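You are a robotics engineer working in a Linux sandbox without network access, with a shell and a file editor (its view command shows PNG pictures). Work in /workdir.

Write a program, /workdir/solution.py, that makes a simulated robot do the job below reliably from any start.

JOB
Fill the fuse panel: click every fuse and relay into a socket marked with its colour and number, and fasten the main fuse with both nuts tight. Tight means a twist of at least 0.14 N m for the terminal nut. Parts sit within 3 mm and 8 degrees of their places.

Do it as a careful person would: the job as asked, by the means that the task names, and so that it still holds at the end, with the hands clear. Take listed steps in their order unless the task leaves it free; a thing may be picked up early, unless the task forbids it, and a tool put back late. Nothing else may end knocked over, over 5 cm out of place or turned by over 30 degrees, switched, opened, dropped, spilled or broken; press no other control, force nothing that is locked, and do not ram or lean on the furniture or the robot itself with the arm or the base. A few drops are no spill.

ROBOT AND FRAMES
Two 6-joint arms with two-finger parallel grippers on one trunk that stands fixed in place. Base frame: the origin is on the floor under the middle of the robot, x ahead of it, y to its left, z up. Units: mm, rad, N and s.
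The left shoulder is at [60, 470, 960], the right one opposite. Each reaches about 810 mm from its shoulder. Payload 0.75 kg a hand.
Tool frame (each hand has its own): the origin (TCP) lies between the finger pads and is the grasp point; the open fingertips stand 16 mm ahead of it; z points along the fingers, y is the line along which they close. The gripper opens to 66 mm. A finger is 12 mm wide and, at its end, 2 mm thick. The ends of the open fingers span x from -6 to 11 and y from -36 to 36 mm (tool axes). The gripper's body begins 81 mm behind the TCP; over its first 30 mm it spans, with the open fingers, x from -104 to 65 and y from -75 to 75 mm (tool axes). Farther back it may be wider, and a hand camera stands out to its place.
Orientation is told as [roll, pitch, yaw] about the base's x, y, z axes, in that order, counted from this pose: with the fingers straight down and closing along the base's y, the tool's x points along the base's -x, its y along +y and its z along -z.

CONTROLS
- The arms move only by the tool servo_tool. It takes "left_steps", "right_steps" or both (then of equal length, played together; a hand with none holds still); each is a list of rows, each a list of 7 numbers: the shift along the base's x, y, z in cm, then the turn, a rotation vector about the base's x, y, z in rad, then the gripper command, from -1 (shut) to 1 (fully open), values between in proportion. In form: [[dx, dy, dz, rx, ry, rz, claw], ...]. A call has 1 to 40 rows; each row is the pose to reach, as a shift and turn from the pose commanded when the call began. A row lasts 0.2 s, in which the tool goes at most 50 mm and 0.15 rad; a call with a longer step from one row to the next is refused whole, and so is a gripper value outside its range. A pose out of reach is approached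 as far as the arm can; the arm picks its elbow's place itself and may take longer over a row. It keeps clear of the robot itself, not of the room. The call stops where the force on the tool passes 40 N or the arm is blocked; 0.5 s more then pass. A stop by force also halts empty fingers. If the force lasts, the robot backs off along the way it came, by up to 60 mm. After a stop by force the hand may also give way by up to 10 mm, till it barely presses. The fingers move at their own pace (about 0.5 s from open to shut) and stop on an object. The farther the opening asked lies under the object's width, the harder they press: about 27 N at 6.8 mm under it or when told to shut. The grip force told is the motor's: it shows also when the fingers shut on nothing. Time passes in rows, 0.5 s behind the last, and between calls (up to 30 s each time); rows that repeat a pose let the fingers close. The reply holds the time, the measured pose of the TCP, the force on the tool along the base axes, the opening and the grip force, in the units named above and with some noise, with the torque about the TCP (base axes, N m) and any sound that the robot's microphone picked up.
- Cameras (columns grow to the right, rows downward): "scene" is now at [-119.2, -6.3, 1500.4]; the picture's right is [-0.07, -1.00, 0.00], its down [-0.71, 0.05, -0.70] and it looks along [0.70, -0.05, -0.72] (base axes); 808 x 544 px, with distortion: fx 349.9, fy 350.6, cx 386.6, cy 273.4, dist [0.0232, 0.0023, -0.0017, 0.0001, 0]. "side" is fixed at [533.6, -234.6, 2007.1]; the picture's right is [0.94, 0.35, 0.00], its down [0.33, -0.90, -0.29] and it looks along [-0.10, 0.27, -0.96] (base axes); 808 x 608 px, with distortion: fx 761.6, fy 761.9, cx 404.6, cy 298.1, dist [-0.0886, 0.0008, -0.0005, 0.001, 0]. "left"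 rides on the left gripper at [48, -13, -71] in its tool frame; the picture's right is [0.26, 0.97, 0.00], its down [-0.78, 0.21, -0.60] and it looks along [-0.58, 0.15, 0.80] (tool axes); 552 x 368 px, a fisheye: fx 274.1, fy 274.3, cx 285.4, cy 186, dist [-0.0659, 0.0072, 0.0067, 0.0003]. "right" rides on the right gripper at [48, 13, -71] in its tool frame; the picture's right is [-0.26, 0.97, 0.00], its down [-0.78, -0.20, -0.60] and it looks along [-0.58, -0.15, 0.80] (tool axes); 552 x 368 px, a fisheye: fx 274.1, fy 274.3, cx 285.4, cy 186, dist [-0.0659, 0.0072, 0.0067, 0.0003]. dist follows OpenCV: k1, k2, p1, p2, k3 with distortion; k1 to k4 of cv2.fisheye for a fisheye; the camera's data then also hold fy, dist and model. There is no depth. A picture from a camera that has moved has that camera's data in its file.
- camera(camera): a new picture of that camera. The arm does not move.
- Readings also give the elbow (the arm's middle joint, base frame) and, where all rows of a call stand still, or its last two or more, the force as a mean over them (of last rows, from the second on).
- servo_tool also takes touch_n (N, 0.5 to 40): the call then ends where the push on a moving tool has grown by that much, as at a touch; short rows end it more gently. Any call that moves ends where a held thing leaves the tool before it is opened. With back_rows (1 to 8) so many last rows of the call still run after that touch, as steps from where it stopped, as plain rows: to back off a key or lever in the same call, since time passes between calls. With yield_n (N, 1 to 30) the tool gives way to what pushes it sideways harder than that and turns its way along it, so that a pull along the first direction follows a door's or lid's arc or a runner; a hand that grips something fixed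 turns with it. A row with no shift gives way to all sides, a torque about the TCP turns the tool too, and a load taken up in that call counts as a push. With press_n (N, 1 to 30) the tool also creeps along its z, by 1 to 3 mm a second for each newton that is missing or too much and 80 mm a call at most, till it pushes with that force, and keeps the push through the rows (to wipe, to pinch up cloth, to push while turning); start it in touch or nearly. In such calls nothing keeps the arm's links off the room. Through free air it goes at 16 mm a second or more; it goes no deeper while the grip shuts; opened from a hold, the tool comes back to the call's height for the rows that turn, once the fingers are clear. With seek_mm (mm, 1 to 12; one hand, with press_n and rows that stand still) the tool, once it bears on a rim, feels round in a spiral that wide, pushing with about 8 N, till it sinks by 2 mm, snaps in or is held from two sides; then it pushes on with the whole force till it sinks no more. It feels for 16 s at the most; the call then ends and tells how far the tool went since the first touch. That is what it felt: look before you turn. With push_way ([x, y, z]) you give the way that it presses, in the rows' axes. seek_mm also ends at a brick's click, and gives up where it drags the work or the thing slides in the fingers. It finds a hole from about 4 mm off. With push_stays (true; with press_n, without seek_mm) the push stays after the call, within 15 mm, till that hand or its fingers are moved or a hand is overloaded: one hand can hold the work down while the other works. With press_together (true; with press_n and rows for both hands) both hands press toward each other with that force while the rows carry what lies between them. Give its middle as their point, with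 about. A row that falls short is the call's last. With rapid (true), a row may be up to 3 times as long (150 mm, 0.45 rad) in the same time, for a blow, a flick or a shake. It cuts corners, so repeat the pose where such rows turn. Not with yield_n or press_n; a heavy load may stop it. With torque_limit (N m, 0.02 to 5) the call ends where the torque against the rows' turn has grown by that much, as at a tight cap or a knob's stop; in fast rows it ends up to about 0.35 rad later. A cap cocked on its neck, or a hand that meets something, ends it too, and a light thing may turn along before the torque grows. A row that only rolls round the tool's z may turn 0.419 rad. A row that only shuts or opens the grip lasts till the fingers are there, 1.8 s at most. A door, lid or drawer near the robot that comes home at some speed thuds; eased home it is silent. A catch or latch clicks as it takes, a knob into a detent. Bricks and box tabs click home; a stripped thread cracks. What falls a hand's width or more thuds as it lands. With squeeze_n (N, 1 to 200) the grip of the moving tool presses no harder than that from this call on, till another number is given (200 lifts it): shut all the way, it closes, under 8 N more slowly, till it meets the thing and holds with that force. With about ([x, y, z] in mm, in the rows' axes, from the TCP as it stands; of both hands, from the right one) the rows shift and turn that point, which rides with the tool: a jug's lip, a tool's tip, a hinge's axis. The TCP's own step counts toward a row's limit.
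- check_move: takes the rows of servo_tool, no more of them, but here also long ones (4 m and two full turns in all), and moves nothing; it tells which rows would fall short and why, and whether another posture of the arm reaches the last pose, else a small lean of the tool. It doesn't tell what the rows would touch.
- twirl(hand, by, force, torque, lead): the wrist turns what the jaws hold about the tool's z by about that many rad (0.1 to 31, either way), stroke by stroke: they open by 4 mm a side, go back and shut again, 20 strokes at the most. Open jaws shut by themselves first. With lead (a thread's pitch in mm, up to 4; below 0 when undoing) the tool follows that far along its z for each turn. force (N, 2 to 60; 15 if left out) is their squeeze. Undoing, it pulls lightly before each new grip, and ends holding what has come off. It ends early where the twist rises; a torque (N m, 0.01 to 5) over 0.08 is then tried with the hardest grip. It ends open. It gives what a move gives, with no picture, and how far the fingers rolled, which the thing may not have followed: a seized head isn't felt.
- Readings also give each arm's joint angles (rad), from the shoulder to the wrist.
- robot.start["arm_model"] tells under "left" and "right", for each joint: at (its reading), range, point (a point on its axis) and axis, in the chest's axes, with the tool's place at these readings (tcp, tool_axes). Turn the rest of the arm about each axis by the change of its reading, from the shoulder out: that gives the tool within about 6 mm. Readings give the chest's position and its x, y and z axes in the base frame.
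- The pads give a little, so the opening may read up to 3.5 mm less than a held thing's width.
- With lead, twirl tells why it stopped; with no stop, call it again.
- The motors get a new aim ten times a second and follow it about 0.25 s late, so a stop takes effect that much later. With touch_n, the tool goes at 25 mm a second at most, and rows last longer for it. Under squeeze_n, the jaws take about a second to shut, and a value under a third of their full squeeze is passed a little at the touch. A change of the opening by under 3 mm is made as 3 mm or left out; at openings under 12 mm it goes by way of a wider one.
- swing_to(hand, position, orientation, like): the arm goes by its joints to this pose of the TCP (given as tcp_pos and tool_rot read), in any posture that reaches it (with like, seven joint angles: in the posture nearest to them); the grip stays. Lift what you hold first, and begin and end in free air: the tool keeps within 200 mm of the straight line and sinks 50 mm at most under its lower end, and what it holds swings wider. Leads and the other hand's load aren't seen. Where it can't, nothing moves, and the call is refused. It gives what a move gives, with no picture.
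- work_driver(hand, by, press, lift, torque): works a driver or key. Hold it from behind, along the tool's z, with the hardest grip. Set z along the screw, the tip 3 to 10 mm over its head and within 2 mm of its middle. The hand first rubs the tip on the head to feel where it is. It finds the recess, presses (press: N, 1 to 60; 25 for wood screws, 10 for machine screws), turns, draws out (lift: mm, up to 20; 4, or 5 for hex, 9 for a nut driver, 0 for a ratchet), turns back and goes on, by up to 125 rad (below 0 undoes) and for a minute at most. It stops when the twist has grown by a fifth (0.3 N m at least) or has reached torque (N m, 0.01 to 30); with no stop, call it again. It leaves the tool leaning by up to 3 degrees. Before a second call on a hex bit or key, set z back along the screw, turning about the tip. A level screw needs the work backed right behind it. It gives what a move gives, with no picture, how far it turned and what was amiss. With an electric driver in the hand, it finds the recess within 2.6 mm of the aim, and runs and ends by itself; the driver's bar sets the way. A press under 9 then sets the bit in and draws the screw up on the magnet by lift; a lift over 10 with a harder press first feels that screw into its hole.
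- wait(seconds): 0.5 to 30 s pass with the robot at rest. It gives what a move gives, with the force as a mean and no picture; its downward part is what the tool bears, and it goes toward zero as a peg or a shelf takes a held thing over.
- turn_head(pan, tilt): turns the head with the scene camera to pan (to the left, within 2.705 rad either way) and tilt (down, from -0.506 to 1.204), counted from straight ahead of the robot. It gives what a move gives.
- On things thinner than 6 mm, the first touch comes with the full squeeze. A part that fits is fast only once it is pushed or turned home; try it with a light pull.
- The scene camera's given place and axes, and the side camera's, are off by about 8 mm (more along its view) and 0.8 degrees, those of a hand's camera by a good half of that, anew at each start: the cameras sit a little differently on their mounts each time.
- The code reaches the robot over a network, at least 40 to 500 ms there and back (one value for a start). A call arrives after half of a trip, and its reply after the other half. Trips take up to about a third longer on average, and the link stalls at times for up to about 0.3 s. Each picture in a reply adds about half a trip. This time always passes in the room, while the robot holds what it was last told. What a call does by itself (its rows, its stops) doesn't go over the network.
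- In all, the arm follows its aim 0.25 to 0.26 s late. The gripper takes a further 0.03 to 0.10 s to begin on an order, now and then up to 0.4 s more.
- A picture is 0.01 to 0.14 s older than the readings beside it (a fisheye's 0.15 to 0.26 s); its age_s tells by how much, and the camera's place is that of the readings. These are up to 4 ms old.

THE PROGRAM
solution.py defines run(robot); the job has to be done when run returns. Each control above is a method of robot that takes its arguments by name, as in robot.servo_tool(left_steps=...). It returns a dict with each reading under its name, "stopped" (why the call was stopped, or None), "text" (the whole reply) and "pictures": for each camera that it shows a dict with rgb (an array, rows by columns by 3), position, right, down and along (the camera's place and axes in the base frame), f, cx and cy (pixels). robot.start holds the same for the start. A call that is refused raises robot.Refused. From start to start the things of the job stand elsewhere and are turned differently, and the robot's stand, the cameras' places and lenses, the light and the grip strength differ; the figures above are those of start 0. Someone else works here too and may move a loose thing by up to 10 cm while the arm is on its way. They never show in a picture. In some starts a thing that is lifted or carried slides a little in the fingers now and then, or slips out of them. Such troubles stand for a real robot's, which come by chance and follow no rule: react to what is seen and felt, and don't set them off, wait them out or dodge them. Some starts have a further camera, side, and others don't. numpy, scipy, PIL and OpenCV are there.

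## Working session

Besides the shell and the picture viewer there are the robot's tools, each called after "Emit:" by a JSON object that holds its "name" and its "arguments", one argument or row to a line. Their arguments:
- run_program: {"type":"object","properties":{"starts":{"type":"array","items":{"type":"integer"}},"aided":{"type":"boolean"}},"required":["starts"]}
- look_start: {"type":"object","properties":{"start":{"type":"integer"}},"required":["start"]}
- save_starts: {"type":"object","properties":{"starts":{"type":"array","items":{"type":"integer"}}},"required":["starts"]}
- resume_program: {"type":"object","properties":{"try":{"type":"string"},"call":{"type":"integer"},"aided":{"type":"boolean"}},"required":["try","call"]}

Start 0 reads:
t: 0.0
left_tcp_pos: [387.4, 344.6, 1040.1]
left_tool_rot: [0.009, 0.018, -0.003]
left_contact_force: [0.4, 1.0, 0.1]
left_moment: [-0.02, 0.0, -0.04]
left_opening: 65.9
left_grip_force: 0.0
left_joint angles: [0.367, -0.014, 0.0, 1.655, -0.002, 1.522, 0.363]
left_elbow: [112.0, 450.0, 1261.1]
right_tcp_pos: [375.9, -646.9, 1007.4]
right_tool_rot: [0.014, 0.024, -0.003]
right_contact_force: [-0.2, 0.3, 0.4]
right_moment: [0.0, 0.05, -0.01]
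right_opening: 65.9
right_grip_force: 0.0
right_joint angles: [-0.51, 0.042, 0.0, 1.698, 0.0, 1.431, -0.508]
right_elbow: [123.0, -504.9, 1257.0]
chest position: [0.1, 0.2, 960.1]
chest axes: [[1.0, -0.0002, 0.0], [0.0002, 1.0, 0.0], [0.0, 0.0, 1.0]]
head pan, tilt: [-0.072, 0.799]
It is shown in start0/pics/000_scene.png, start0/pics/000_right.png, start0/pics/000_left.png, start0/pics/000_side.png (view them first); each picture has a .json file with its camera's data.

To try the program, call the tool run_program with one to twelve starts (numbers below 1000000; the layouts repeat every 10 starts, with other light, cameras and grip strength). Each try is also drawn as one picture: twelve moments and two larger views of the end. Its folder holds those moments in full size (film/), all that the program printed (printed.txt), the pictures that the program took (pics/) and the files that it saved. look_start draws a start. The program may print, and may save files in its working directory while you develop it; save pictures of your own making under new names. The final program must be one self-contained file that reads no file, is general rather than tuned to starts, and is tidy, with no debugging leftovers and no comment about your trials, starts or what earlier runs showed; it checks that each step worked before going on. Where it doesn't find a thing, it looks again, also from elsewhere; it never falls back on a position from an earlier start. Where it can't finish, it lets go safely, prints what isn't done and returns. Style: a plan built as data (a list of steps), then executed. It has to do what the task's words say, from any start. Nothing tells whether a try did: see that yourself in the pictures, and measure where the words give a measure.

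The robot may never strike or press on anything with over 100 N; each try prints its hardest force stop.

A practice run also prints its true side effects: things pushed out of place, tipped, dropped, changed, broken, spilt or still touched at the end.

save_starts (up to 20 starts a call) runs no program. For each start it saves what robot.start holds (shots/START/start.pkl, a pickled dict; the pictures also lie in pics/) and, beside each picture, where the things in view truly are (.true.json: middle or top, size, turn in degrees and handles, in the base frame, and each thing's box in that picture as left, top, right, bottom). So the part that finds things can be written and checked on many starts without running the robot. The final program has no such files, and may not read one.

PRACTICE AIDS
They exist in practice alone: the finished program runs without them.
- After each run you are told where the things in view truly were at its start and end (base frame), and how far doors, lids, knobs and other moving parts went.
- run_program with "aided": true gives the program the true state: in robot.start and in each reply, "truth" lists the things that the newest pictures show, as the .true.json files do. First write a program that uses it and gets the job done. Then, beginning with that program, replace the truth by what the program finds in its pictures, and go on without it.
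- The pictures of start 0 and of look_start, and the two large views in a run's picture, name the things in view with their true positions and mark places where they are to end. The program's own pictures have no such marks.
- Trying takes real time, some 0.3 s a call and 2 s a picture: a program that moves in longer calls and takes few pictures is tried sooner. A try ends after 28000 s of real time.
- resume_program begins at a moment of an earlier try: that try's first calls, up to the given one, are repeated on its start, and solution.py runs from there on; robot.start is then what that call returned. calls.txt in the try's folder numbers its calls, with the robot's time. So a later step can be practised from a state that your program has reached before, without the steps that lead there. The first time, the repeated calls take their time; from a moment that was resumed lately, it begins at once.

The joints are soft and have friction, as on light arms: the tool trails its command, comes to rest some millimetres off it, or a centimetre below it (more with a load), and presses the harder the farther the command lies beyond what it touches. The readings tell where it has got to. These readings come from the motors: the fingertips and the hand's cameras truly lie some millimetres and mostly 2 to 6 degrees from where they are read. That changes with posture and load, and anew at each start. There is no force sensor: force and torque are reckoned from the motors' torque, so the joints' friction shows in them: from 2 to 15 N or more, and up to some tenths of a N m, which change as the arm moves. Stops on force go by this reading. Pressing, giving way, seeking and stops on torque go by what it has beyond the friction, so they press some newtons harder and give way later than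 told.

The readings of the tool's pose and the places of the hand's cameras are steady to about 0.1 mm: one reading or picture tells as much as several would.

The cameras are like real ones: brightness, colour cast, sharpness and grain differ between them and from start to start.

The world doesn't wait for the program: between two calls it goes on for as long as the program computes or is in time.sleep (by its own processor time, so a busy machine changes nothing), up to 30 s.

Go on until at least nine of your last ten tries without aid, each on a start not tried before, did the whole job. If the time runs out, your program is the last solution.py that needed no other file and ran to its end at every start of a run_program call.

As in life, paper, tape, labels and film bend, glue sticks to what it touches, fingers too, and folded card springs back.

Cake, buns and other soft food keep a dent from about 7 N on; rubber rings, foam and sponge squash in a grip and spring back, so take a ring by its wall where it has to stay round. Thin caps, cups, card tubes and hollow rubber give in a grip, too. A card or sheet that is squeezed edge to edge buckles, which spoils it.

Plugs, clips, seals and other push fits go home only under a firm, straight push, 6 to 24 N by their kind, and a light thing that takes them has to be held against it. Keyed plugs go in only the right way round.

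```bash
cd /workdir; ls -laR . | head -50; cat start0/pics/*.json; nproc; free -g; python3 -c "import cv2, scipy, numpy, sys; print(cv2.__version__, scipy.__version__, numpy.__version__, sys.version)"; pip list 2>/dev/null
```

```text
.:
total 16
drwxr-xr-x  4 agent agent 4096 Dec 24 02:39 .
drwxr-xr-x 22 root  root  4096 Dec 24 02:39 ..
drwxr-xr-x  2 agent agent 4096 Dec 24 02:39 pics
drwxr-xr-x  3 agent agent 4096 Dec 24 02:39 start0

./pics:
total 8
drwxr-xr-x 2 agent agent 4096 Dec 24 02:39 .
drwxr-xr-x 4 agent agent 4096 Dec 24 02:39 ..

./start0:
total 12
drwxr-xr-x 3 agent agent 4096 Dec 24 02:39 .
drwxr-xr-x 4 agent agent 4096 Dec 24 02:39 ..
drwxr-xr-x 2 agent agent 4096 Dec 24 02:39 pics

./start0/pics:
total 2092
drwxr-xr-x 2 agent agent   4096 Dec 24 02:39 .
drwxr-xr-x 3 agent agent   4096 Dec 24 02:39 ..
-rw-r--r-- 1 agent agent    271 Jan  1  1970 000_left.json
-rw-r--r-- 1 agent agent 327640 Jan  1  1970 000_left.png
-rw-r--r-- 1 agent agent    271 Jan  1  1970 000_right.json
-rw-r--r-- 1 agent agent 295723 Jan  1  1970 000_right.png
-rw-r--r-- 1 agent agent    275 Jan  1  1970 000_scene.json
-rw-r--r-- 1 agent agent 710360 Jan  1  1970 000_scene.png
-rw-r--r-- 1 agent agent    274 Jan  1  1970 000_side.json
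-rw-r--r-- 1 agent agent 777522 Jan  1  1970 000_side.png
{"position": [339.6, 330.9, 1112.2], "right": [-0.2515, 0.9677, 0.013], "down": [0.7872, 0.1967, 0.5845], "along": [0.5631, 0.1572, -0.8113], "f": 274.1, "cx": 285.4, "cy": 186.0, "fy": 274.3, "dist": [-0.0659, 0.0072, 0.0067, 0.0003], "model": "fisheye", "age_s": 0.187}{"position": [328.9, -633.5, 1080.9], "right": [0.2602, 0.9655, 0.0071], "down": [0.7887, -0.2168, 0.5752], "along": [0.557, -0.144, -0.818], "f": 274.1, "cx": 285.4, "cy": 186.0, "fy": 274.3, "dist": [-0.0659, 0.0072, 0.0067, 0.0003], "model": "fisheye", "age_s": 0.185}{"position": [-119.2, -6.3, 1500.4], "right": [-0.0716, -0.9974, 0.0], "down": [-0.7149, 0.0513, -0.6974], "along": [0.6956, -0.0499, -0.7167], "f": 349.9, "cx": 386.6, "cy": 273.4, "fy": 350.6, "dist": [0.0232, 0.0023, -0.0017, 0.0001, 0], "model": "radial", "age_s": 0.033}{"position": [533.6, -234.6, 2007.1], "right": [0.9384, 0.3454, 0.0], "down": [0.3303, -0.8974, -0.2925], "along": [-0.1011, 0.2745, -0.9563], "f": 761.6, "cx": 404.6, "cy": 298.1, "fy": 761.9, "dist": [-0.0886, 0.0008, -0.0005, 0.001, 0], "model": "radial", "age_s": 0.043}2
               total        used        free      shared  buff/cache   available
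Mem:               3           0           3           0           0           3
Swap:              0           0           0
4.12.0 1.16.1 2.3.5 3.13.15 (main, Aug  5 2026, 12:25:43) [GCC 15.3.0]
```

View /workdir/start0/pics/000_scene.png

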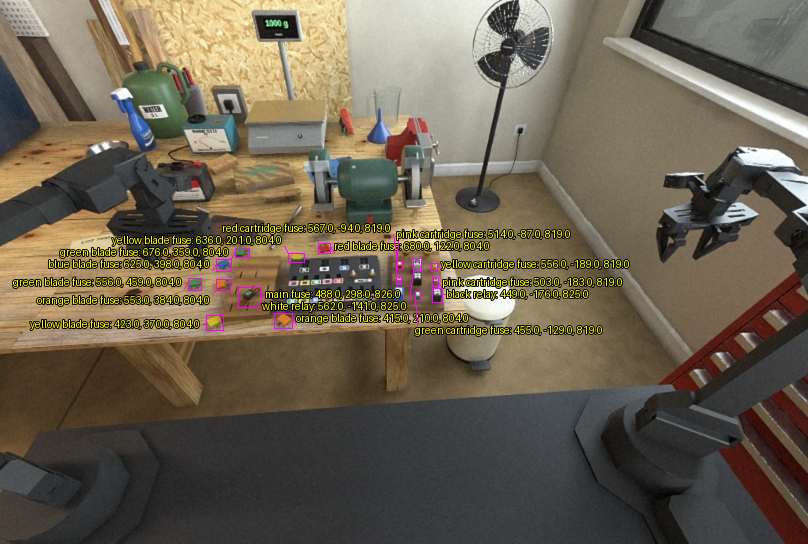

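View /workdir/start0/pics/000_side.png

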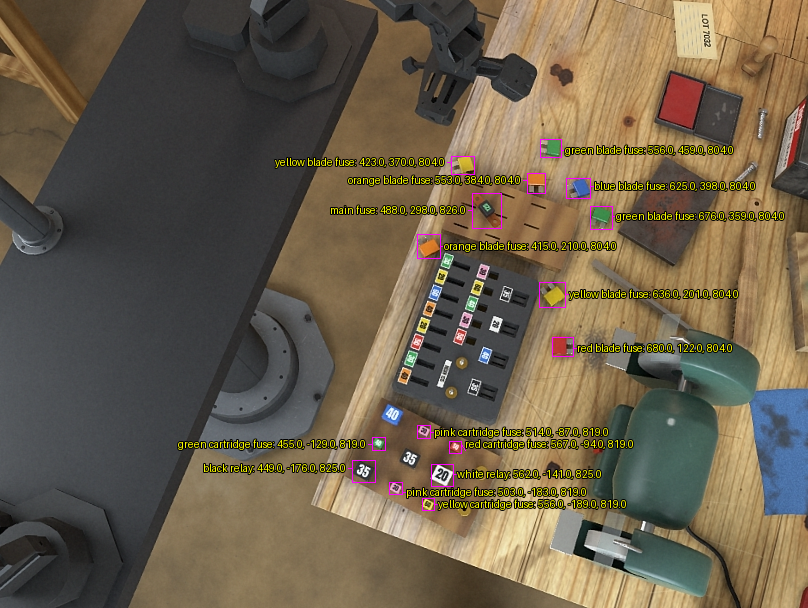

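View /workdir/start0/pics/000_left.png

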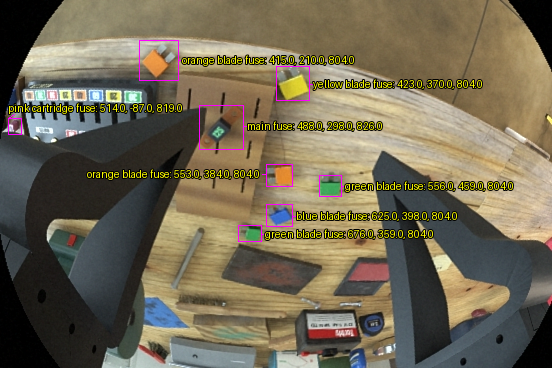

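View /workdir/start0/pics/000_right.png

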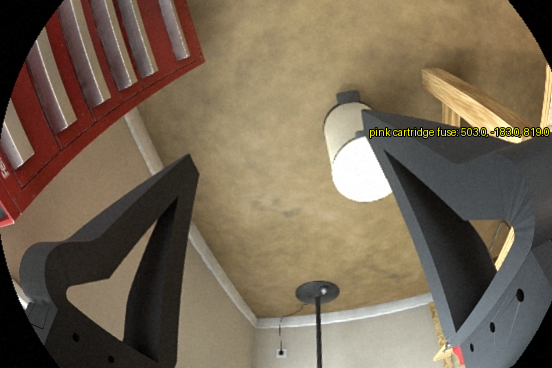

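Emit:
{"name": "save_starts", "arguments": {
  "starts": [0,1,2,3,4,5,6,7,8,9,10,11,12,13,14,15,16,17,18,19]
}}

```text
shots/0: start.pkl, pics/000_scene.true.json, pics/000_right.true.json, pics/000_left.true.json, pics/000_side.true.json
shots/1: start.pkl, pics/000_scene.true.json, pics/000_right.true.json, pics/000_left.true.json, pics/000_side.true.json
shots/2: start.pkl, pics/000_scene.true.json, pics/000_right.true.json, pics/000_left.true.json, pics/000_side.true.json
shots/3: start.pkl, pics/000_scene.true.json, pics/000_right.true.json, pics/000_left.true.json, pics/000_side.true.json
shots/4: start.pkl, pics/000_scene.true.json, pics/000_right.true.json, pics/000_left.true.json, pics/000_side.true.json
shots/5: start.pkl, pics/000_scene.true.json, pics/000_right.true.json, pics/000_left.true.json, pics/000_side.true.json
shots/6: start.pkl, pics/000_scene.true.json, pics/000_right.true.json, pics/000_left.true.json, pics/000_side.true.json
shots/7: start.pkl, pics/000_scene.true.json, pics/000_right.true.json, pics/000_left.true.json, pics/000_side.true.json
shots/8: start.pkl, pics/000_scene.true.json, pics/000_right.true.json, pics/000_left.true.json, pics/000_side.true.json
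shots/9: start.pkl, pics/000_scene.true.json, pics/000_right.true.json, pics/000_left.true.json, pics/000_side.true.json
shots/10: start.pkl, pics/000_scene.true.json, pics/000_right.true.json, pics/000_left.true.json, pics/000_side.true.json
shots/11: start.pkl, pics/000_scene.true.json, pics/000_right.true.json, pics/000_left.true.json, pics/000_side.true.json
shots/12: start.pkl, pics/000_scene.true.json, pics/000_right.true.json, pics/000_left.true.json, pics/000_side.true.json
shots/13: start.pkl, pics/000_scene.true.json, pics/000_right.true.json, pics/000_left.true.json, pics/000_side.true.json
shots/14: start.pkl, pics/000_scene.true.json, pics/000_right.true.json, pics/000_left.true.json, pics/000_side.true.json
shots/15: start.pkl, pics/000_scene.true.json, pics/000_right.true.json, pics/000_left.true.json, pics/000_side.true.json
shots/16: start.pkl, pics/000_scene.true.json, pics/000_right.true.json, pics/000_left.true.json, pics/000_side.true.json
shots/17: start.pkl, pics/000_scene.true.json, pics/000_right.true.json, pics/000_left.true.json, pics/000_side.true.json
shots/18: start.pkl, pics/000_scene.true.json, pics/000_right.true.json, pics/000_left.true.json, pics/000_side.true.json
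shots/19: start.pkl, pics/000_scene.true.json, pics/000_right.true.json, pics/000_left.true.json, pics/000_side.true.json
```

```bash
cd /workdir; ls shots/0 shots/0/pics; cat shots/0/pics/000_side.true.json; echo; python3 -c "
import pickle
d=pickle.load(open('shots/0/start.pkl','rb'))
for k,v in d.items():
    if k=='pictures':
        for c,p in v.items(): print(c,{a:(b if a!='rgb' else b.shape) for a,b in p.items()})
    else: print(k,':',v)
"
```

```text
shots/0:
pics
start.pkl

shots/0/pics:
000_left.json
000_left.png
000_left.true.json
000_right.json
000_right.png
000_right.true.json
000_scene.json
000_scene.png
000_scene.true.json
000_side.json
000_side.png
000_side.true.json
{"time_s": 0.0, "things": [{"name": "main fuse", "centre": [488.0, 298.0, 826.0], "size": [68.0, 17.0, 14.0], "yaw": 145.0, "tilt": 0, "foot_top_z": [819.0, 833.0], "box": [472, 193, 501, 228]}, {"name": "green blade fuse", "centre": [676.0, 359.0, 804.0], "size": [9.0, 29.0, 34.0], "yaw": 88.0, "tilt": 90, "foot_top_z": [800.0, 809.0], "box": [590, 206, 612, 229]}, {"name": "yellow blade fuse", "centre": [423.0, 370.0, 804.0], "size": [9.0, 29.0, 34.0], "yaw": -26.0, "tilt": 90, "foot_top_z": [800.0, 809.0], "box": [451, 156, 474, 174]}, {"name": "blue blade fuse", "centre": [625.0, 398.0, 804.0], "size": [9.0, 29.0, 34.0], "yaw": 40.0, "tilt": 90, "foot_top_z": [800.0, 809.0], "box": [566, 178, 590, 198]}, {"name": "orange blade fuse", "centre": [415.0, 210.0, 804.0], "size": [9.0, 29.0, 34.0], "yaw": -42.0, "tilt": 90, "foot_top_z": [800.0, 809.0], "box": [417, 234, 440, 258]}, {"name": "yellow blade fuse", "centre": [636.0, 201.0, 804.0], "size": [9.0, 29.0, 34.0], "yaw": -175.0, "tilt": 90, "foot_top_z": [800.0, 809.0], "box": [539, 282, 565, 307]}, {"name": "red blade fuse", "centre":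 [680.0, 122.0, 804.0], "size": [9.0, 29.0, 34.0], "yaw": -163.0, "tilt": 90, "foot_top_z": [800.0, 809.0], "box": [552, 337, 573, 356]}, {"name": "green blade fuse", "centre": [556.0, 459.0, 804.0], "size": [9.0, 29.0, 34.0], "yaw": 11.0, "tilt": 90, "foot_top_z": [800.0, 809.0], "box": [540, 139, 561, 157]}, {"name": "orange blade fuse", "centre": [553.0, 384.0, 804.0], "size": [9.0, 29.0, 34.0], "yaw": 107.0, "tilt": 90, "foot_top_z": [800.0, 809.0], "box": [527, 173, 545, 193]}, {"name": "pink cartridge fuse", "centre": [514.0, -87.0, 819.0], "size": [12.0, 15.0, 28.0], "yaw": -97.0, "tilt": 0, "foot_top_z": [805.0, 833.0], "box": [417, 425, 430, 438]}, {"name": "yellow cartridge fuse", "centre": [556.0, -189.0, 819.0], "size": [12.0, 15.0, 28.0], "yaw": -97.0, "tilt": 0, "foot_top_z": [805.0, 833.0], "box": [422, 498, 434, 510]}, {"name": "green cartridge fuse", "centre": [455.0, -129.0, 819.0], "size": [12.0, 15.0, 28.0], "yaw": -97.0, "tilt": 0, "foot_top_z": [805.0, 833.0], "box": [372, 437, 385, 450]}, {"name": "pink cartridge fuse", "centre": [503.0, -183.0, 819.0], "size": [12.0, 15.0, 28.0], "yaw": -97.0, "tilt": 0, "foot_top_z": [805.0, 833.0], "box": [389, 482, 402, 494]}, {"name": "red cartridge fuse", "centre": [567.0, -94.0, 819.0], "size": [12.0, 15.0, 28.0], "yaw": -97.0, "tilt": 0, "foot_top_z": [805.0, 833.0], "box": [449, 441, 461, 453]}, {"name": "black relay", "centre": [449.0, -176.0, 825.0], "size": [22.0, 26.0, 36.0], "yaw": -97.0, "tilt": 0, "foot_top_z": [807.0, 843.0], "box": [352, 460, 375, 482]}, {"name": "white relay", "centre": [562.0, -141.0, 825.0], "size": [22.0, 26.0, 36.0], "yaw": -97.0, "tilt": 0, "foot_top_z": [807.0, 843.0], "box": [431, 464, 453, 486]}]}
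stopped : None
text : t: 0.0
left_tcp_pos: [387.4, 344.6, 1040.1]
left_tool_rot: [0.009, 0.018, -0.003]
left_contact_force: [0.4, 1.0, 0.1]
left_moment: [-0.02, 0.0, -0.04]
left_opening: 65.9
left_grip_force: 0.0
left_joint angles: [0.367, -0.014, 0.0, 1.655, -0.002, 1.522, 0.363]
left_elbow: [112.0, 450.0, 1261.1]
right_tcp_pos: [375.9, -646.9, 1007.4]
right_tool_rot: [0.014, 0.024, -0.003]
right_contact_force: [-0.2, 0.3, 0.4]
right_moment: [0.0, 0.05, -0.01]
right_opening: 65.9
right_grip_force: 0.0
right_joint angles: [-0.51, 0.042, 0.0, 1.698, 0.0, 1.431, -0.508]
right_elbow: [123.0, -504.9, 1257.0]
chest position: [0.1, 0.2, 960.1]
chest axes: [[1.0, -0.0002, 0.0], [0.0002, 1.0, 0.0], [0.0, 0.0, 1.0]]
head pan, tilt: [-0.072, 0.799]
t : 0.0
left_tcp_pos : [387.4, 344.6, 1040.1]
left_tool_rot : [0.009, 0.018, -0.003]
left_contact_force : [0.4, 1.0, 0.1]
left_moment : [-0.02, 0.0, -0.04]
left_opening : 65.9
left_grip_force : 0.0
left_joint angles : [0.367, -0.014, 0.0, 1.655, -0.002, 1.522, 0.363]
left_elbow : [112.0, 450.0, 1261.1]
right_tcp_pos : [375.9, -646.9, 1007.4]
right_tool_rot : [0.014, 0.024, -0.003]
right_contact_force : [-0.2, 0.3, 0.4]
right_moment : [0.0, 0.05, -0.01]
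right_opening : 65.9
right_grip_force : 0.0
right_joint angles : [-0.51, 0.042, 0.0, 1.698, 0.0, 1.431, -0.508]
right_elbow : [123.0, -504.9, 1257.0]
chest position : [0.1, 0.2, 960.1]
chest axes : [[1.0, -0.0002, 0.0], [0.0002, 1.0, 0.0], [0.0, 0.0, 1.0]]
head pan, tilt : [-0.072, 0.799]
scene {'position': array([-119.2,   -6.3, 1500.4]), 'right': array([-0.0716, -0.9974,  0.    ]), 'down': array([-0.7149,  0.0513, -0.6974]), 'along': array([ 0.6956, -0.0499, -0.7167]), 'f': 349.9, 'cx': 386.6, 'cy': 273.4, 'fy': 350.6, 'dist': array([ 0.0232,  0.0023, -0.0017,  0.0001,  0.    ]), 'model': 'radial', 'age_s': 0.033, 'rgb': (544, 808, 3)}
right {'position': array([ 328.9, -633.5, 1080.9]), 'right': array([0.2602, 0.9655, 0.0071]), 'down': array([ 0.7887, -0.2168,  0.5752]), 'along': array([ 0.557, -0.144, -0.818]), 'f': 274.1, 'cx': 285.4, 'cy': 186.0, 'fy': 274.3, 'dist': array([-0.0659,  0.0072,  0.0067,  0.0003]), 'model': 'fisheye', 'age_s': 0.185, 'rgb': (368, 552, 3)}
left {'position': array([ 339.6,  330.9, 1112.2]), 'right': array([-0.2515,  0.9677,  0.013 ]), 'down': array([0.7872, 0.1967, 0.5845]), 'along': array([ 0.5631,  0.1572, -0.8113]), 'f': 274.1, 'cx': 285.4, 'cy': 186.0, 'fy': 274.3, 'dist': array([-0.0659,  0.0072,  0.0067,  0.0003]), 'model': 'fisheye', 'age_s': 0.187, 'rgb': (368, 552, 3)}
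side {'position': array([ 533.6, -234.6, 2007.1]), 'right': array([0.9384, 0.3454, 0.    ]), 'down': array([ 0.3303, -0.8974, -0.2925]), 'along': array([-0.1011,  0.2745, -0.9563]), 'f': 761.6, 'cx': 404.6, 'cy': 298.1, 'fy': 761.9, 'dist': array([-0.0886,  0.0008, -0.0005,  0.001 ,  0.    ]), 'model': 'radial', 'age_s': 0.043, 'rgb': (608, 808, 3)}
arm_model : {'left': {'at': [0.36652, -0.01379, 0.0, 1.65405, -0.00105, 1.52158, 0.36285], 'range': [[-3.05433, 3.05433], [-1.81514, 1.22173], [0.0, 0.0], [0.03491, 3.10669], [-3.05433, 3.05433], [-1.8326, 2.19911], [-3.05433, 3.05433]], 'point': [[60.0, 470.0, -48.0], [60.0, 470.0, 0.0], [60.0, 470.0, 0.0], [111.7, 450.1, 300.8], [298.0, 378.6, 286.9], [391.1, 342.9, 280.0], [389.2, 343.7, 175.3]], 'axis': [[0.0, 0.0, -1.0], [0.3584, 0.9336, 0.0], [0.0, 0.0, 0.0], [0.3584, 0.9336, 0.0], [-0.9313, 0.3575, 0.0694], [0.3585, 0.9335, 0.0011], [0.0186, -0.0083, 0.9998]], 'slides': [False, False, False, False, False, False, False], 'tcp': [387.5, 344.5, 80.3], 'tool_axes': [[-0.9998, 0.0029, 0.0178], [0.003, 1.0, 0.0082], [-0.0178, 0.0083, -0.9998]]}, 'right': {'at': [-0.51033, 0.04102, 0.0, 1.69786, -0.00035, 1.43065, -0.50841], 'range': [[-3.05433, 3.05433], [-1.81514, 1.22173], [0.0, 0.0], [0.03491, 3.10669], [-3.05433, 3.05433], [-1.8326, 2.19911], [-3.05433, 3.05433]], 'point': [[60.0, -470.0, -48.1], [60.0, -470.0, 0.0], [60.0, -470.0, 0.0], [122.7, -505.1, 297.3], [294.7, -601.4, 263.9], [380.7, -649.5, 247.1], [378.2, -648.2, 142.4]], 'axis': [[0.0, 0.0, 1.0], [0.4885, 0.8726, 0.0], [0.0, 0.0, 0.0], [0.4885, 0.8726, 0.0], [0.8603, -0.4816, -0.1672], [0.4884, 0.8726, -0.0003], [-0.0245, 0.0133, -0.9996]], 'slides': [False, False, False, False, False, False, False], 'tcp': [375.9, -646.9, 47.5], 'tool_axes': [[-0.9997, 0.0025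, 0.0237], [0.0028, 0.9999, 0.0132], [-0.0237, 0.0133, -0.9996]]}}
```

View /workdir/shots/0/pics/000_side.png

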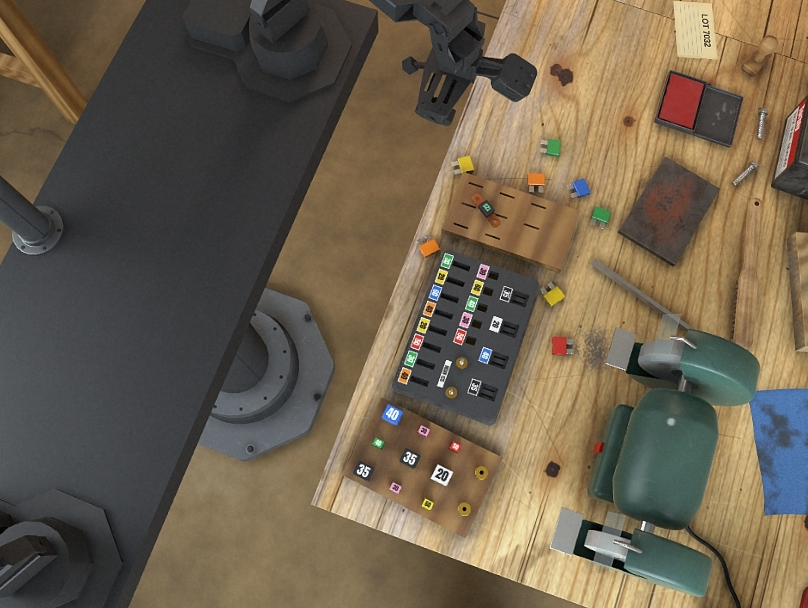

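```bash
cd /workdir; mkdir -p v; python3 -c "
import cv2, numpy as np, json, os
im=cv2.imread('shots/0/pics/000_side.png')
c=im[130:545,330:630]
cv2.imwrite('v/a.png',cv2.resize(c,None,fx=3.2,fy=3.2,interpolation=cv2.INTER_CUBIC))
for s in range(20):
    print(s, sorted(f for f in os.listdir(f'shots/{s}/pics') if f.endswith('png')))
ims=[cv2.imread(f'shots/{s}/pics/000_scene.png') for s in range(10)]
for k in range(3):
    sub=ims[4*k:4*k+4]
    while len(sub)<4: sub.append(np.zeros_like(sub[0]))
    cv2.imwrite(f'v/sc{k}.png',np.vstack([np.hstack(sub[:2]),np.hstack(sub[2:])]))
"
```

```text
0 ['000_left.png', '000_right.png', '000_scene.png', '000_side.png']
1 ['000_left.png', '000_right.png', '000_scene.png', '000_side.png']
2 ['000_left.png', '000_right.png', '000_scene.png', '000_side.png']
3 ['000_left.png', '000_right.png', '000_scene.png', '000_side.png']
4 ['000_left.png', '000_right.png', '000_scene.png', '000_side.png']
5 ['000_left.png', '000_right.png', '000_scene.png', '000_side.png']
6 ['000_left.png', '000_right.png', '000_scene.png', '000_side.png']
7 ['000_left.png', '000_right.png', '000_scene.png', '000_side.png']
8 ['000_left.png', '000_right.png', '000_scene.png', '000_side.png']
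9 ['000_left.png', '000_right.png', '000_scene.png', '000_side.png']
10 ['000_left.png', '000_right.png', '000_scene.png', '000_side.png']
11 ['000_left.png', '000_right.png', '000_scene.png', '000_side.png']
12 ['000_left.png', '000_right.png', '000_scene.png', '000_side.png']
13 ['000_left.png', '000_right.png', '000_scene.png', '000_side.png']
14 ['000_left.png', '000_right.png', '000_scene.png', '000_side.png']
15 ['000_left.png', '000_right.png', '000_scene.png', '000_side.png']
16 ['000_left.png', '000_right.png', '000_scene.png', '000_side.png']
17 ['000_left.png', '000_right.png', '000_scene.png', '000_side.png']
18 ['000_left.png', '000_right.png', '000_scene.png', '000_side.png']
19 ['000_left.png', '000_right.png', '000_scene.png', '000_side.png']
```

View /workdir/v/a.png

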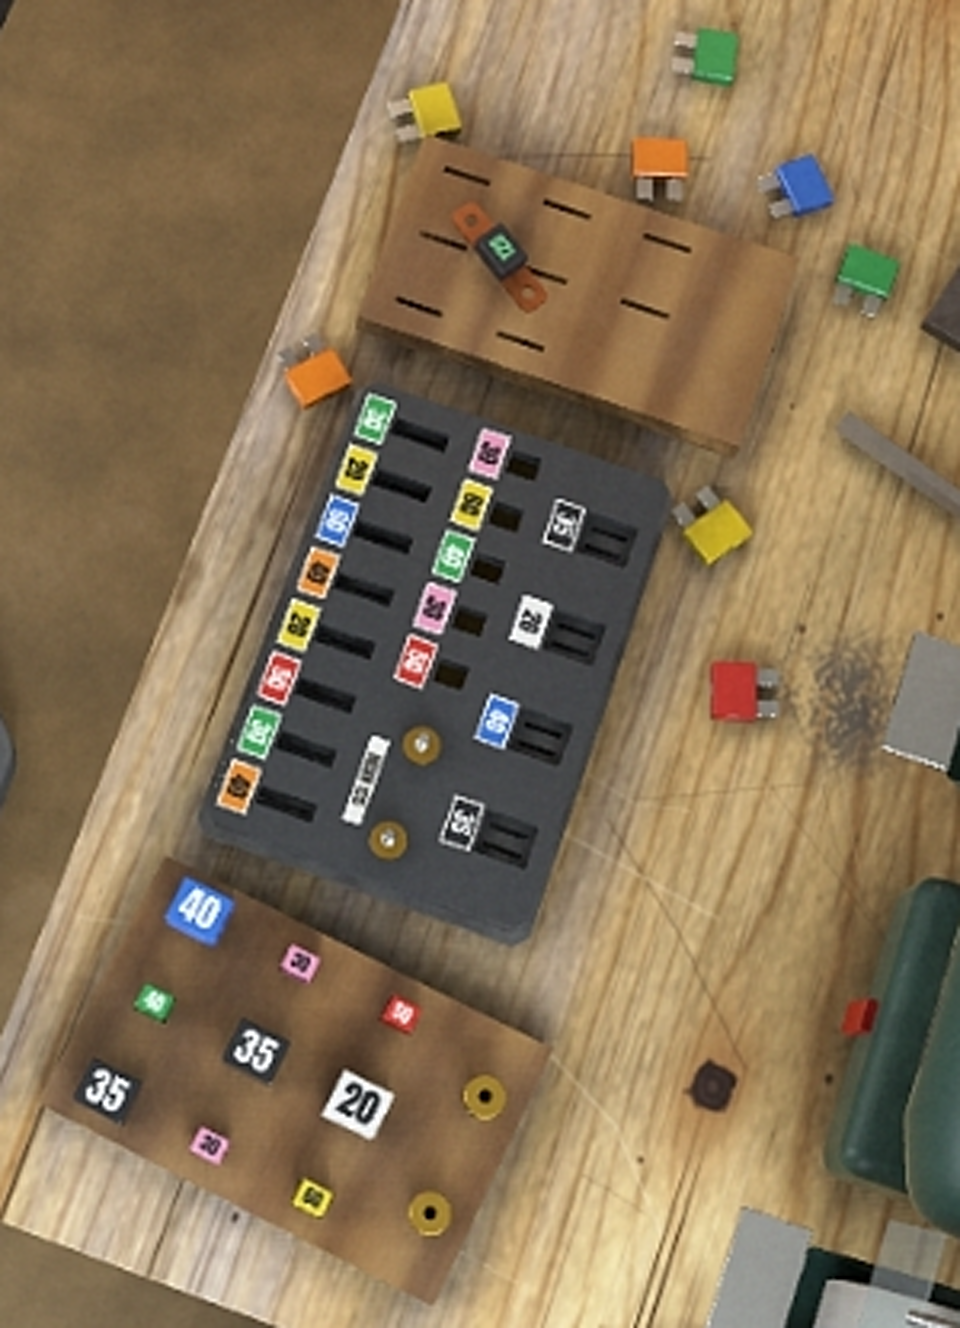

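View /workdir/v/sc0.png

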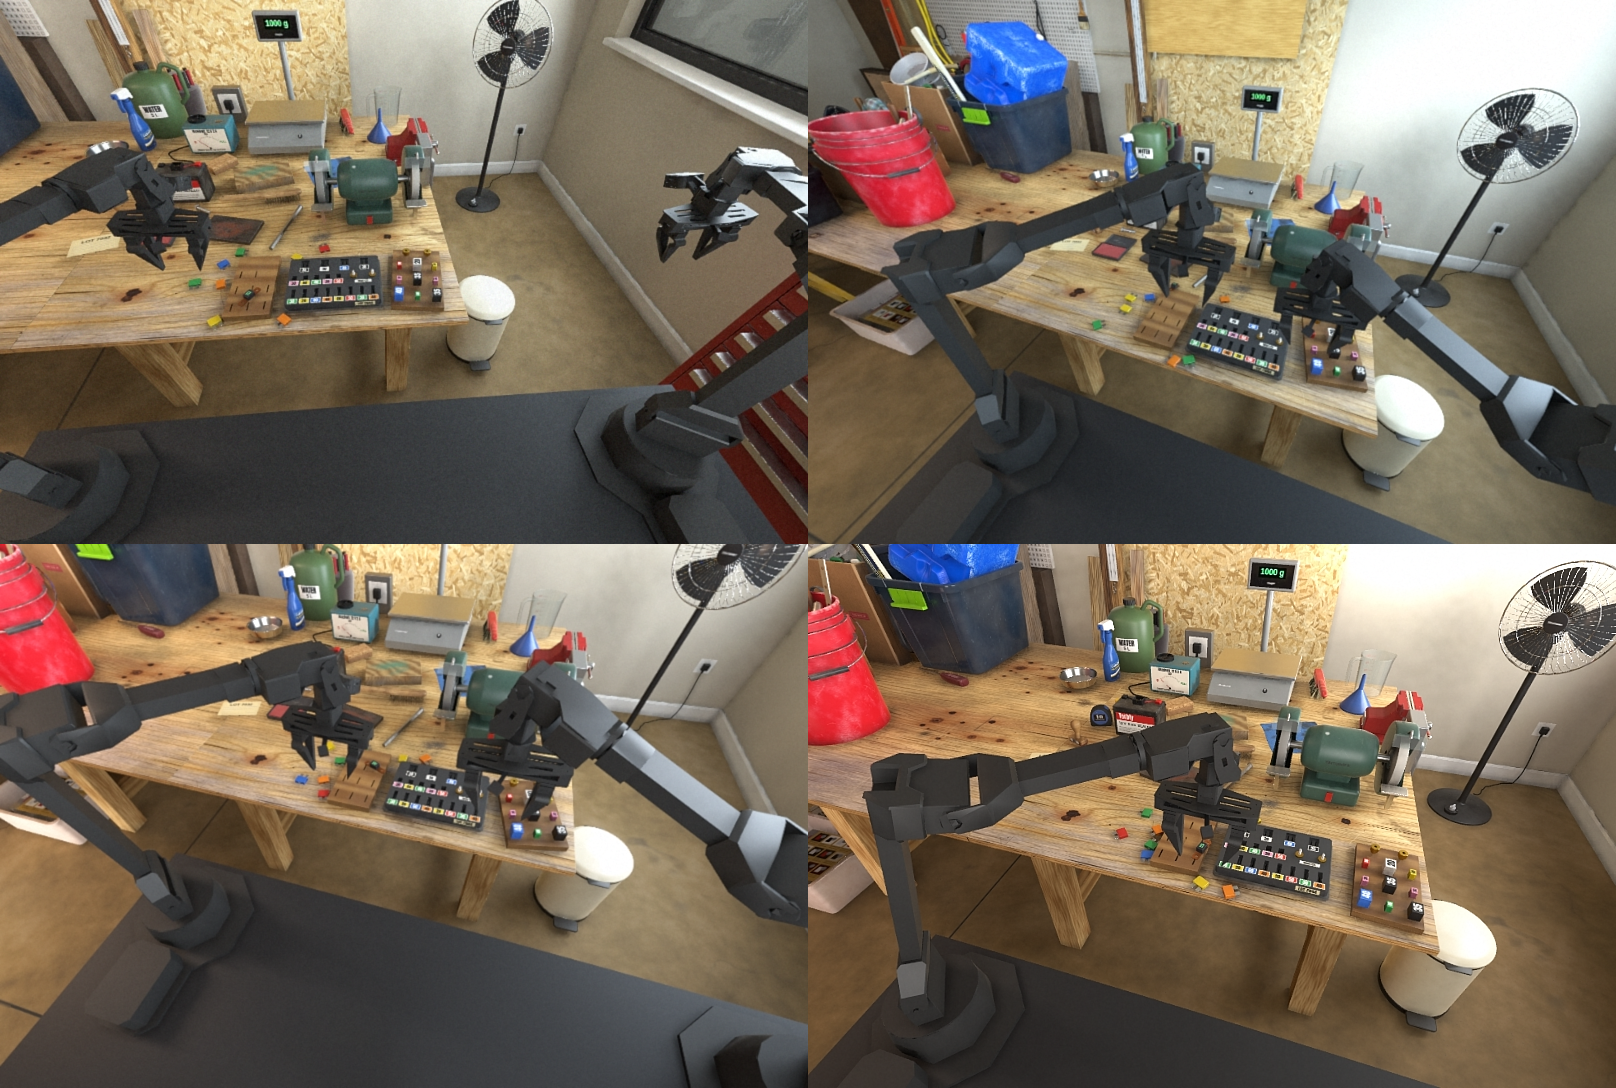

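View /workdir/v/sc1.png

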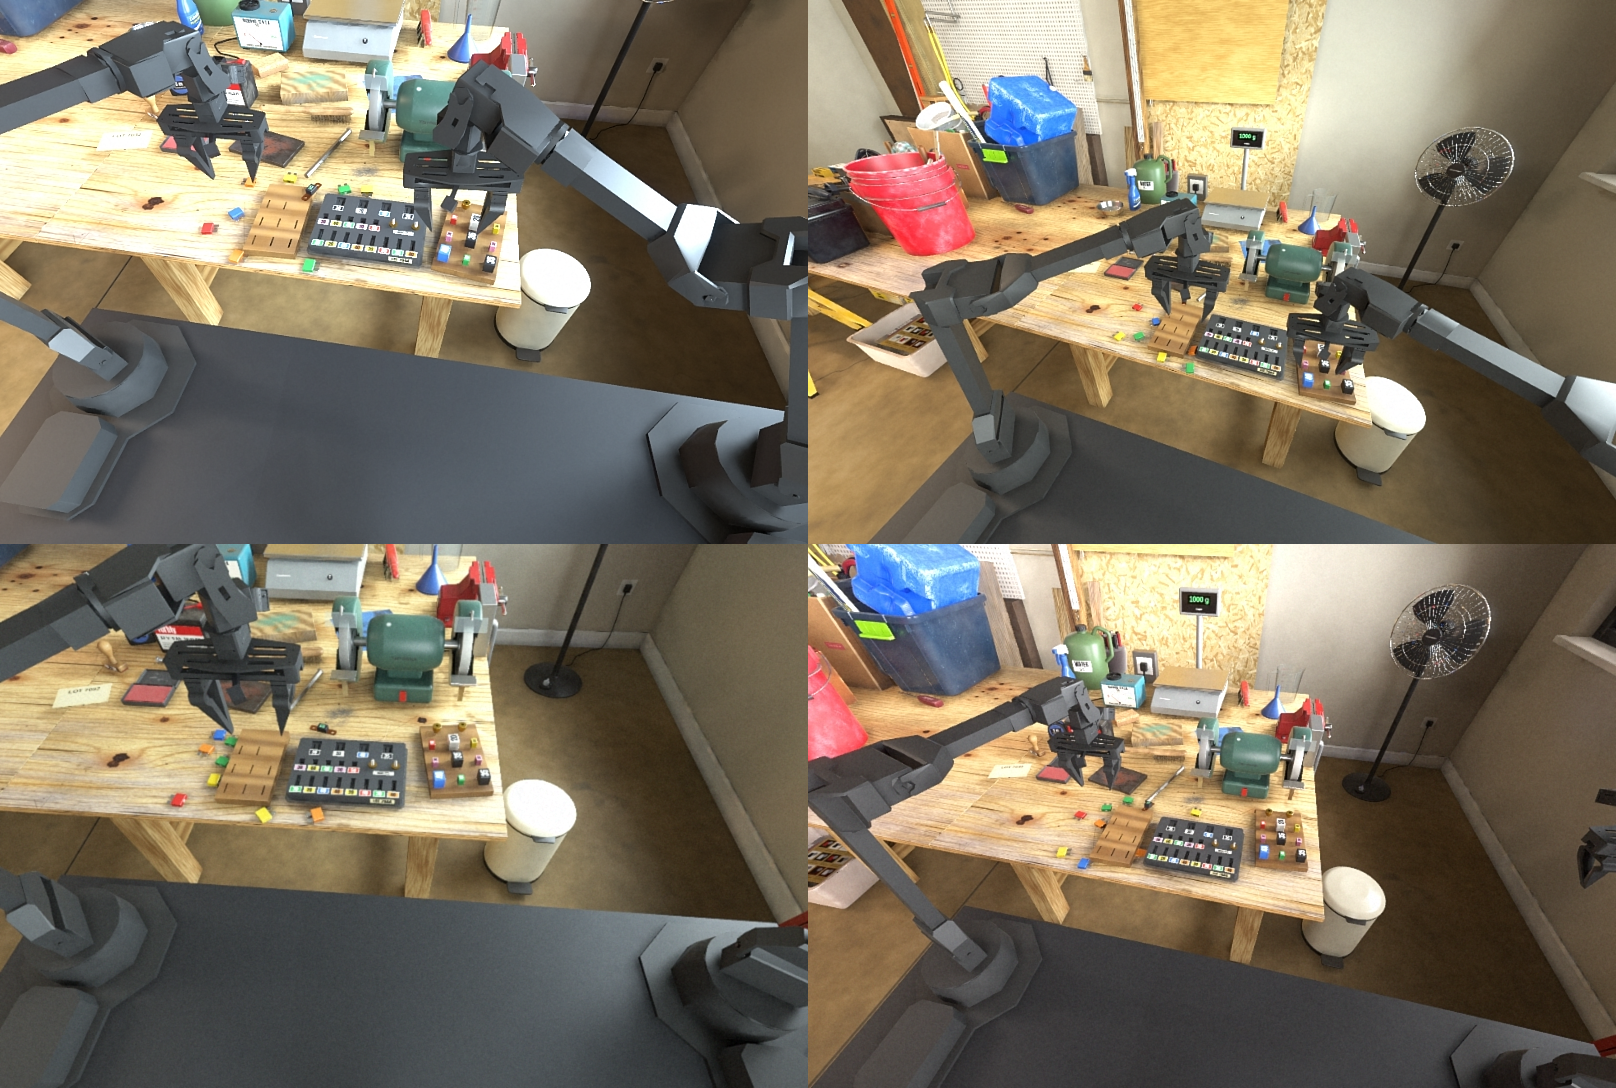

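```bash
cd /workdir; cat > cam.py <<'E'
import numpy as np, cv2, pickle, json
def project(p, P):
    P=np.asarray(P,float); d=P-np.asarray(p['position'])
    x=d@np.asarray(p['right']); y=d@np.asarray(p['down']); z=d@np.asarray(p['along'])
    k=p['dist']
    if p['model']=='fisheye':
        r=np.hypot(x,y)+1e-9; th=np.arctan2(r,z); t2=th*th
        td=th*(1+t2*(k[0]+t2*(k[1]+t2*(k[2]+t2*k[3]))))
        u,v=td*x/r,td*y/r
    else:
        x=x/z;y=y/z;r2=x*x+y*y;g=1+r2*(k[0]+r2*(k[1]+r2*k[4]))
        u=x*g+2*k[2]*x*y+k[3]*(r2+2*x*x); v=y*g+k[2]*(r2+2*y*y)+2*k[3]*x*y
    return np.stack([p['f']*u+p['cx'],p['fy']*v+p['cy']],-1)
def ortho(p,x0,x1,y0,y1,z,s):
    xs=np.arange(x1,x0,-1/s); ys=np.arange(y1,y0,-1/s)
    X,Y=np.meshgrid(xs,ys,indexing='ij')
    uv=project(p,np.stack([X,Y,np.full_like(X,z)],-1)).astype(np.float32)
    return cv2.remap(p['rgb'],uv[...,0],uv[...,1],cv2.INTER_CUBIC)[...,::-1].copy()
def start(s): return pickle.load(open(f'/workdir/shots/{s}/start.pkl','rb'))
def truth(s):
    out=[]
    for c in ['side','scene','left','right']:
        try: ts=json.load(open(f'/workdir/shots/{s}/pics/000_{c}.true.json'))['things']
        except FileNotFoundError: continue
        for t in ts:
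            if not any(o['name']==t['name'] and o['centre']==t['centre'] for o in out): out.append(t)
    return out
E
python3 -c "
from cam import *
ims=[]
for s in range(20):
    d=start(s); T=truth(s)
    c=np.mean([t['centre'] for t in T if 'cartridge' in t['name']],0)
    print(s,c.round(),[t['yaw'] for t in T if 'cartridge' in t['name']][:1], d['left_tcp_pos'],d['right_tcp_pos'],d['chest position'], d['pictures']['side']['position'],d['pictures']['side']['f'], sorted(set(t['name'] for t in T if 'blade' not in t['name'] and 'cartr' not in t['name'])), [(t['centre'],t['tilt']) for t in T if t['name']=='main fuse'])
    im=ortho(d['pictures']['side'],c[0]-210,c[0]+290,c[1]-130,c[1]+670,815,1.0)
    cv2.putText(im,str(s),(5,25),0,1,(255,255,255),2)
    ims.append(im[:500,:800])
cv2.imwrite('v/a.png',np.vstack([np.hstack(ims[i:i+2]) for i in (0,2,4)]))
cv2.imwrite('v/b.png',np.vstack([np.hstack(ims[i:i+2]) for i in (6,8,10)]))
"
```

```text
0 [ 519. -136.  819.] [-97.0] [387.4, 344.6, 1040.1] [375.9, -646.9, 1007.4] [0.1, 0.2, 960.1] [ 533.6 -234.6 2007.1] 761.6 ['black relay', 'main fuse', 'white relay'] [([488.0, 298.0, 826.0], 0)]
1 [515. -98. 819.] [-80.0] [290.7, 203.3, 1111.2] [350.7, -22.1, 1014.8] [0.1, -0.2, 960.2] [ 736.   253.  2133.1] 761.6 ['black relay', 'main fuse', 'white relay'] [([600.0, 379.0, 821.0], 25)]
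2 [ 518. -146.  819.] [-78.0] [324.3, 264.9, 1039.7] [285.8, -35.1, 1067.2] [-0.0, -0.1, 959.8] [ 782.3   71.2 1772.9] 730.7 ['black relay', 'main fuse', 'white relay'] [([575.0, 271.0, 826.0], 0)]
3 [ 561. -207.  819.] [-93.0] [325.5, 137.2, 1045.5] [423.9, -757.0, 1009.1] [0.1, 0.2, 959.9] [ 595.7   92.  2010.5] 761.6 ['black relay', 'main fuse', 'white relay'] [([545.0, 200.0, 826.0], 0)]
4 [478. -91. 819.] [-98.0] [357.5, 344.1, 1044.8] [286.3, -26.9, 1057.1] [0.1, 0.1, 960.1] [ 756.9   12.6 2122.8] 761.6 ['black relay', 'main fuse', 'white relay'] [([568.0, 294.0, 826.0], 0)]
5 [ 514. -138.  819.] [-83.0] [304.4, 182.4, 1110.6] [340.4, -88.8, 1015.9] [0.1, 0.1, 960.0] [ 599.1   71.8 1824.9] 678.0 ['black relay', 'main fuse', 'white relay'] [([663.0, 322.0, 818.0], 19)]
6 [525. -99. 819.] [-82.0] [282.5, 214.8, 1117.0] [381.3, -639.4, 1047.0] [-0.1, -0.0, 960.0] [ 715.4 -201.9 1960.8] 734.9 ['black relay', 'main fuse', 'white relay'] [([618.0, 217.0, 807.0], 0)]
7 [553. -90. 819.] [-86.0] [413.0, 349.7, 1052.3] [388.3, -622.0, 1007.9] [-0.1, -0.0, 960.2] [ 274.8 -289.3 1997.6] 761.6 ['black relay', 'main fuse', 'white relay'] [([610.0, 314.0, 818.0], 20)]
8 [498. -77. 819.] [-90.0] [296.5, 194.0, 1091.4] [344.9, -68.9, 1015.3] [-0.0, 0.0, 959.9] [ 495.2  106.6 1823.1] 595.2 ['black relay', 'main fuse', 'white relay'] [([430.0, 329.0, 826.0], 0)]
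9 [ 508. -102.  819.] [-85.0] [403.9, 345.8, 1093.6] [387.0, -627.2, 1042.6] [0.1, -0.0, 960.0] [ 663.8  -83.7 2012. ] 761.6 ['black relay', 'main fuse', 'white relay'] [([514.0, 346.0, 826.0], 0)]
10 [ 519. -136.  819.] [-97.0] [294.9, 196.4, 1102.0] [376.4, -647.1, 1029.1] [0.1, -0.1, 959.9] [ 671.1  -50.1 1994.8] 761.6 ['black relay', 'main fuse', 'white relay'] [([488.0, 298.0, 826.0], 0)]
11 [515. -98. 819.] [-80.0] [347.9, 280.9, 1049.1] [348.6, -44.8, 1015.3] [0.2, 0.1, 960.1] [ 590.2   63.6 1806.8] 663.0 ['black relay', 'main fuse', 'white relay'] [([600.0, 379.0, 821.0], 25)]
12 [ 518. -146.  819.] [-78.0] [357.7, 217.0, 1044.8] [348.4, -47.6, 1015.5] [-0.0, -0.0, 960.0] [ 585.5  -12.3 1815.6] 671.2 ['black relay', 'main fuse', 'white relay'] [([575.0, 271.0, 826.0], 0)]
13 [ 561. -207.  819.] [-93.0] [306.3, 177.1, 1104.6] [423.4, -756.6, 1008.2] [0.1, 0.0, 960.0] [ 517.9 -574.3 1965.9] 761.6 ['black relay', 'main fuse', 'white relay'] [([545.0, 200.0, 826.0], 0)]
14 [478. -91. 819.] [-98.0] [381.4, 446.2, 1127.7] [396.9, -602.9, 1007.1] [-0.0, -0.0, 959.9] [ 567.3  -66.4 1995.8] 694.0 ['black relay', 'main fuse', 'white relay'] [([568.0, 294.0, 826.0], 0)]
15 [ 514. -138.  819.] [-83.0] [287.3, 208.1, 1123.5] [374.5, -651.5, 1054.6] [0.2, -0.0, 959.8] [ 506.9  112.2 2011.1] 757.2 ['black relay', 'main fuse', 'white relay'] [([663.0, 322.0, 818.0], 19)]
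16 [525. -99. 819.] [-82.0] [294.9, 197.2, 1120.4] [349.2, -38.4, 1014.8] [-0.1, -0.0, 960.0] [ 676.9  251.3 1782.6] 669.4 ['black relay', 'main fuse', 'white relay'] [([618.0, 217.0, 807.0], 0)]
17 [553. -90. 819.] [-86.0] [324.7, 264.0, 1089.7] [388.1, -622.3, 1008.1] [0.0, -0.0, 959.9] [ 481.1   61.4 2025.5] 751.7 ['black relay', 'main fuse', 'white relay'] [([610.0, 314.0, 818.0], 20)]
18 [498. -77. 819.] [-90.0] [299.6, 189.1, 1125.4] [377.9, -643.1, 1005.0] [0.0, 0.0, 960.0] [ 576.   -29.6 2016.8] 761.6 ['black relay', 'main fuse', 'white relay'] [([430.0, 329.0, 826.0], 0)]
19 [ 508. -102.  819.] [-85.0] [269.2, 230.8, 1143.5] [287.5, -7.7, 1057.7] [-0.1, -0.0, 960.1] [ 713.6  128.2 1802.3] 731.7 ['black relay', 'main fuse', 'white relay'] [([514.0, 346.0, 826.0], 0)]
```

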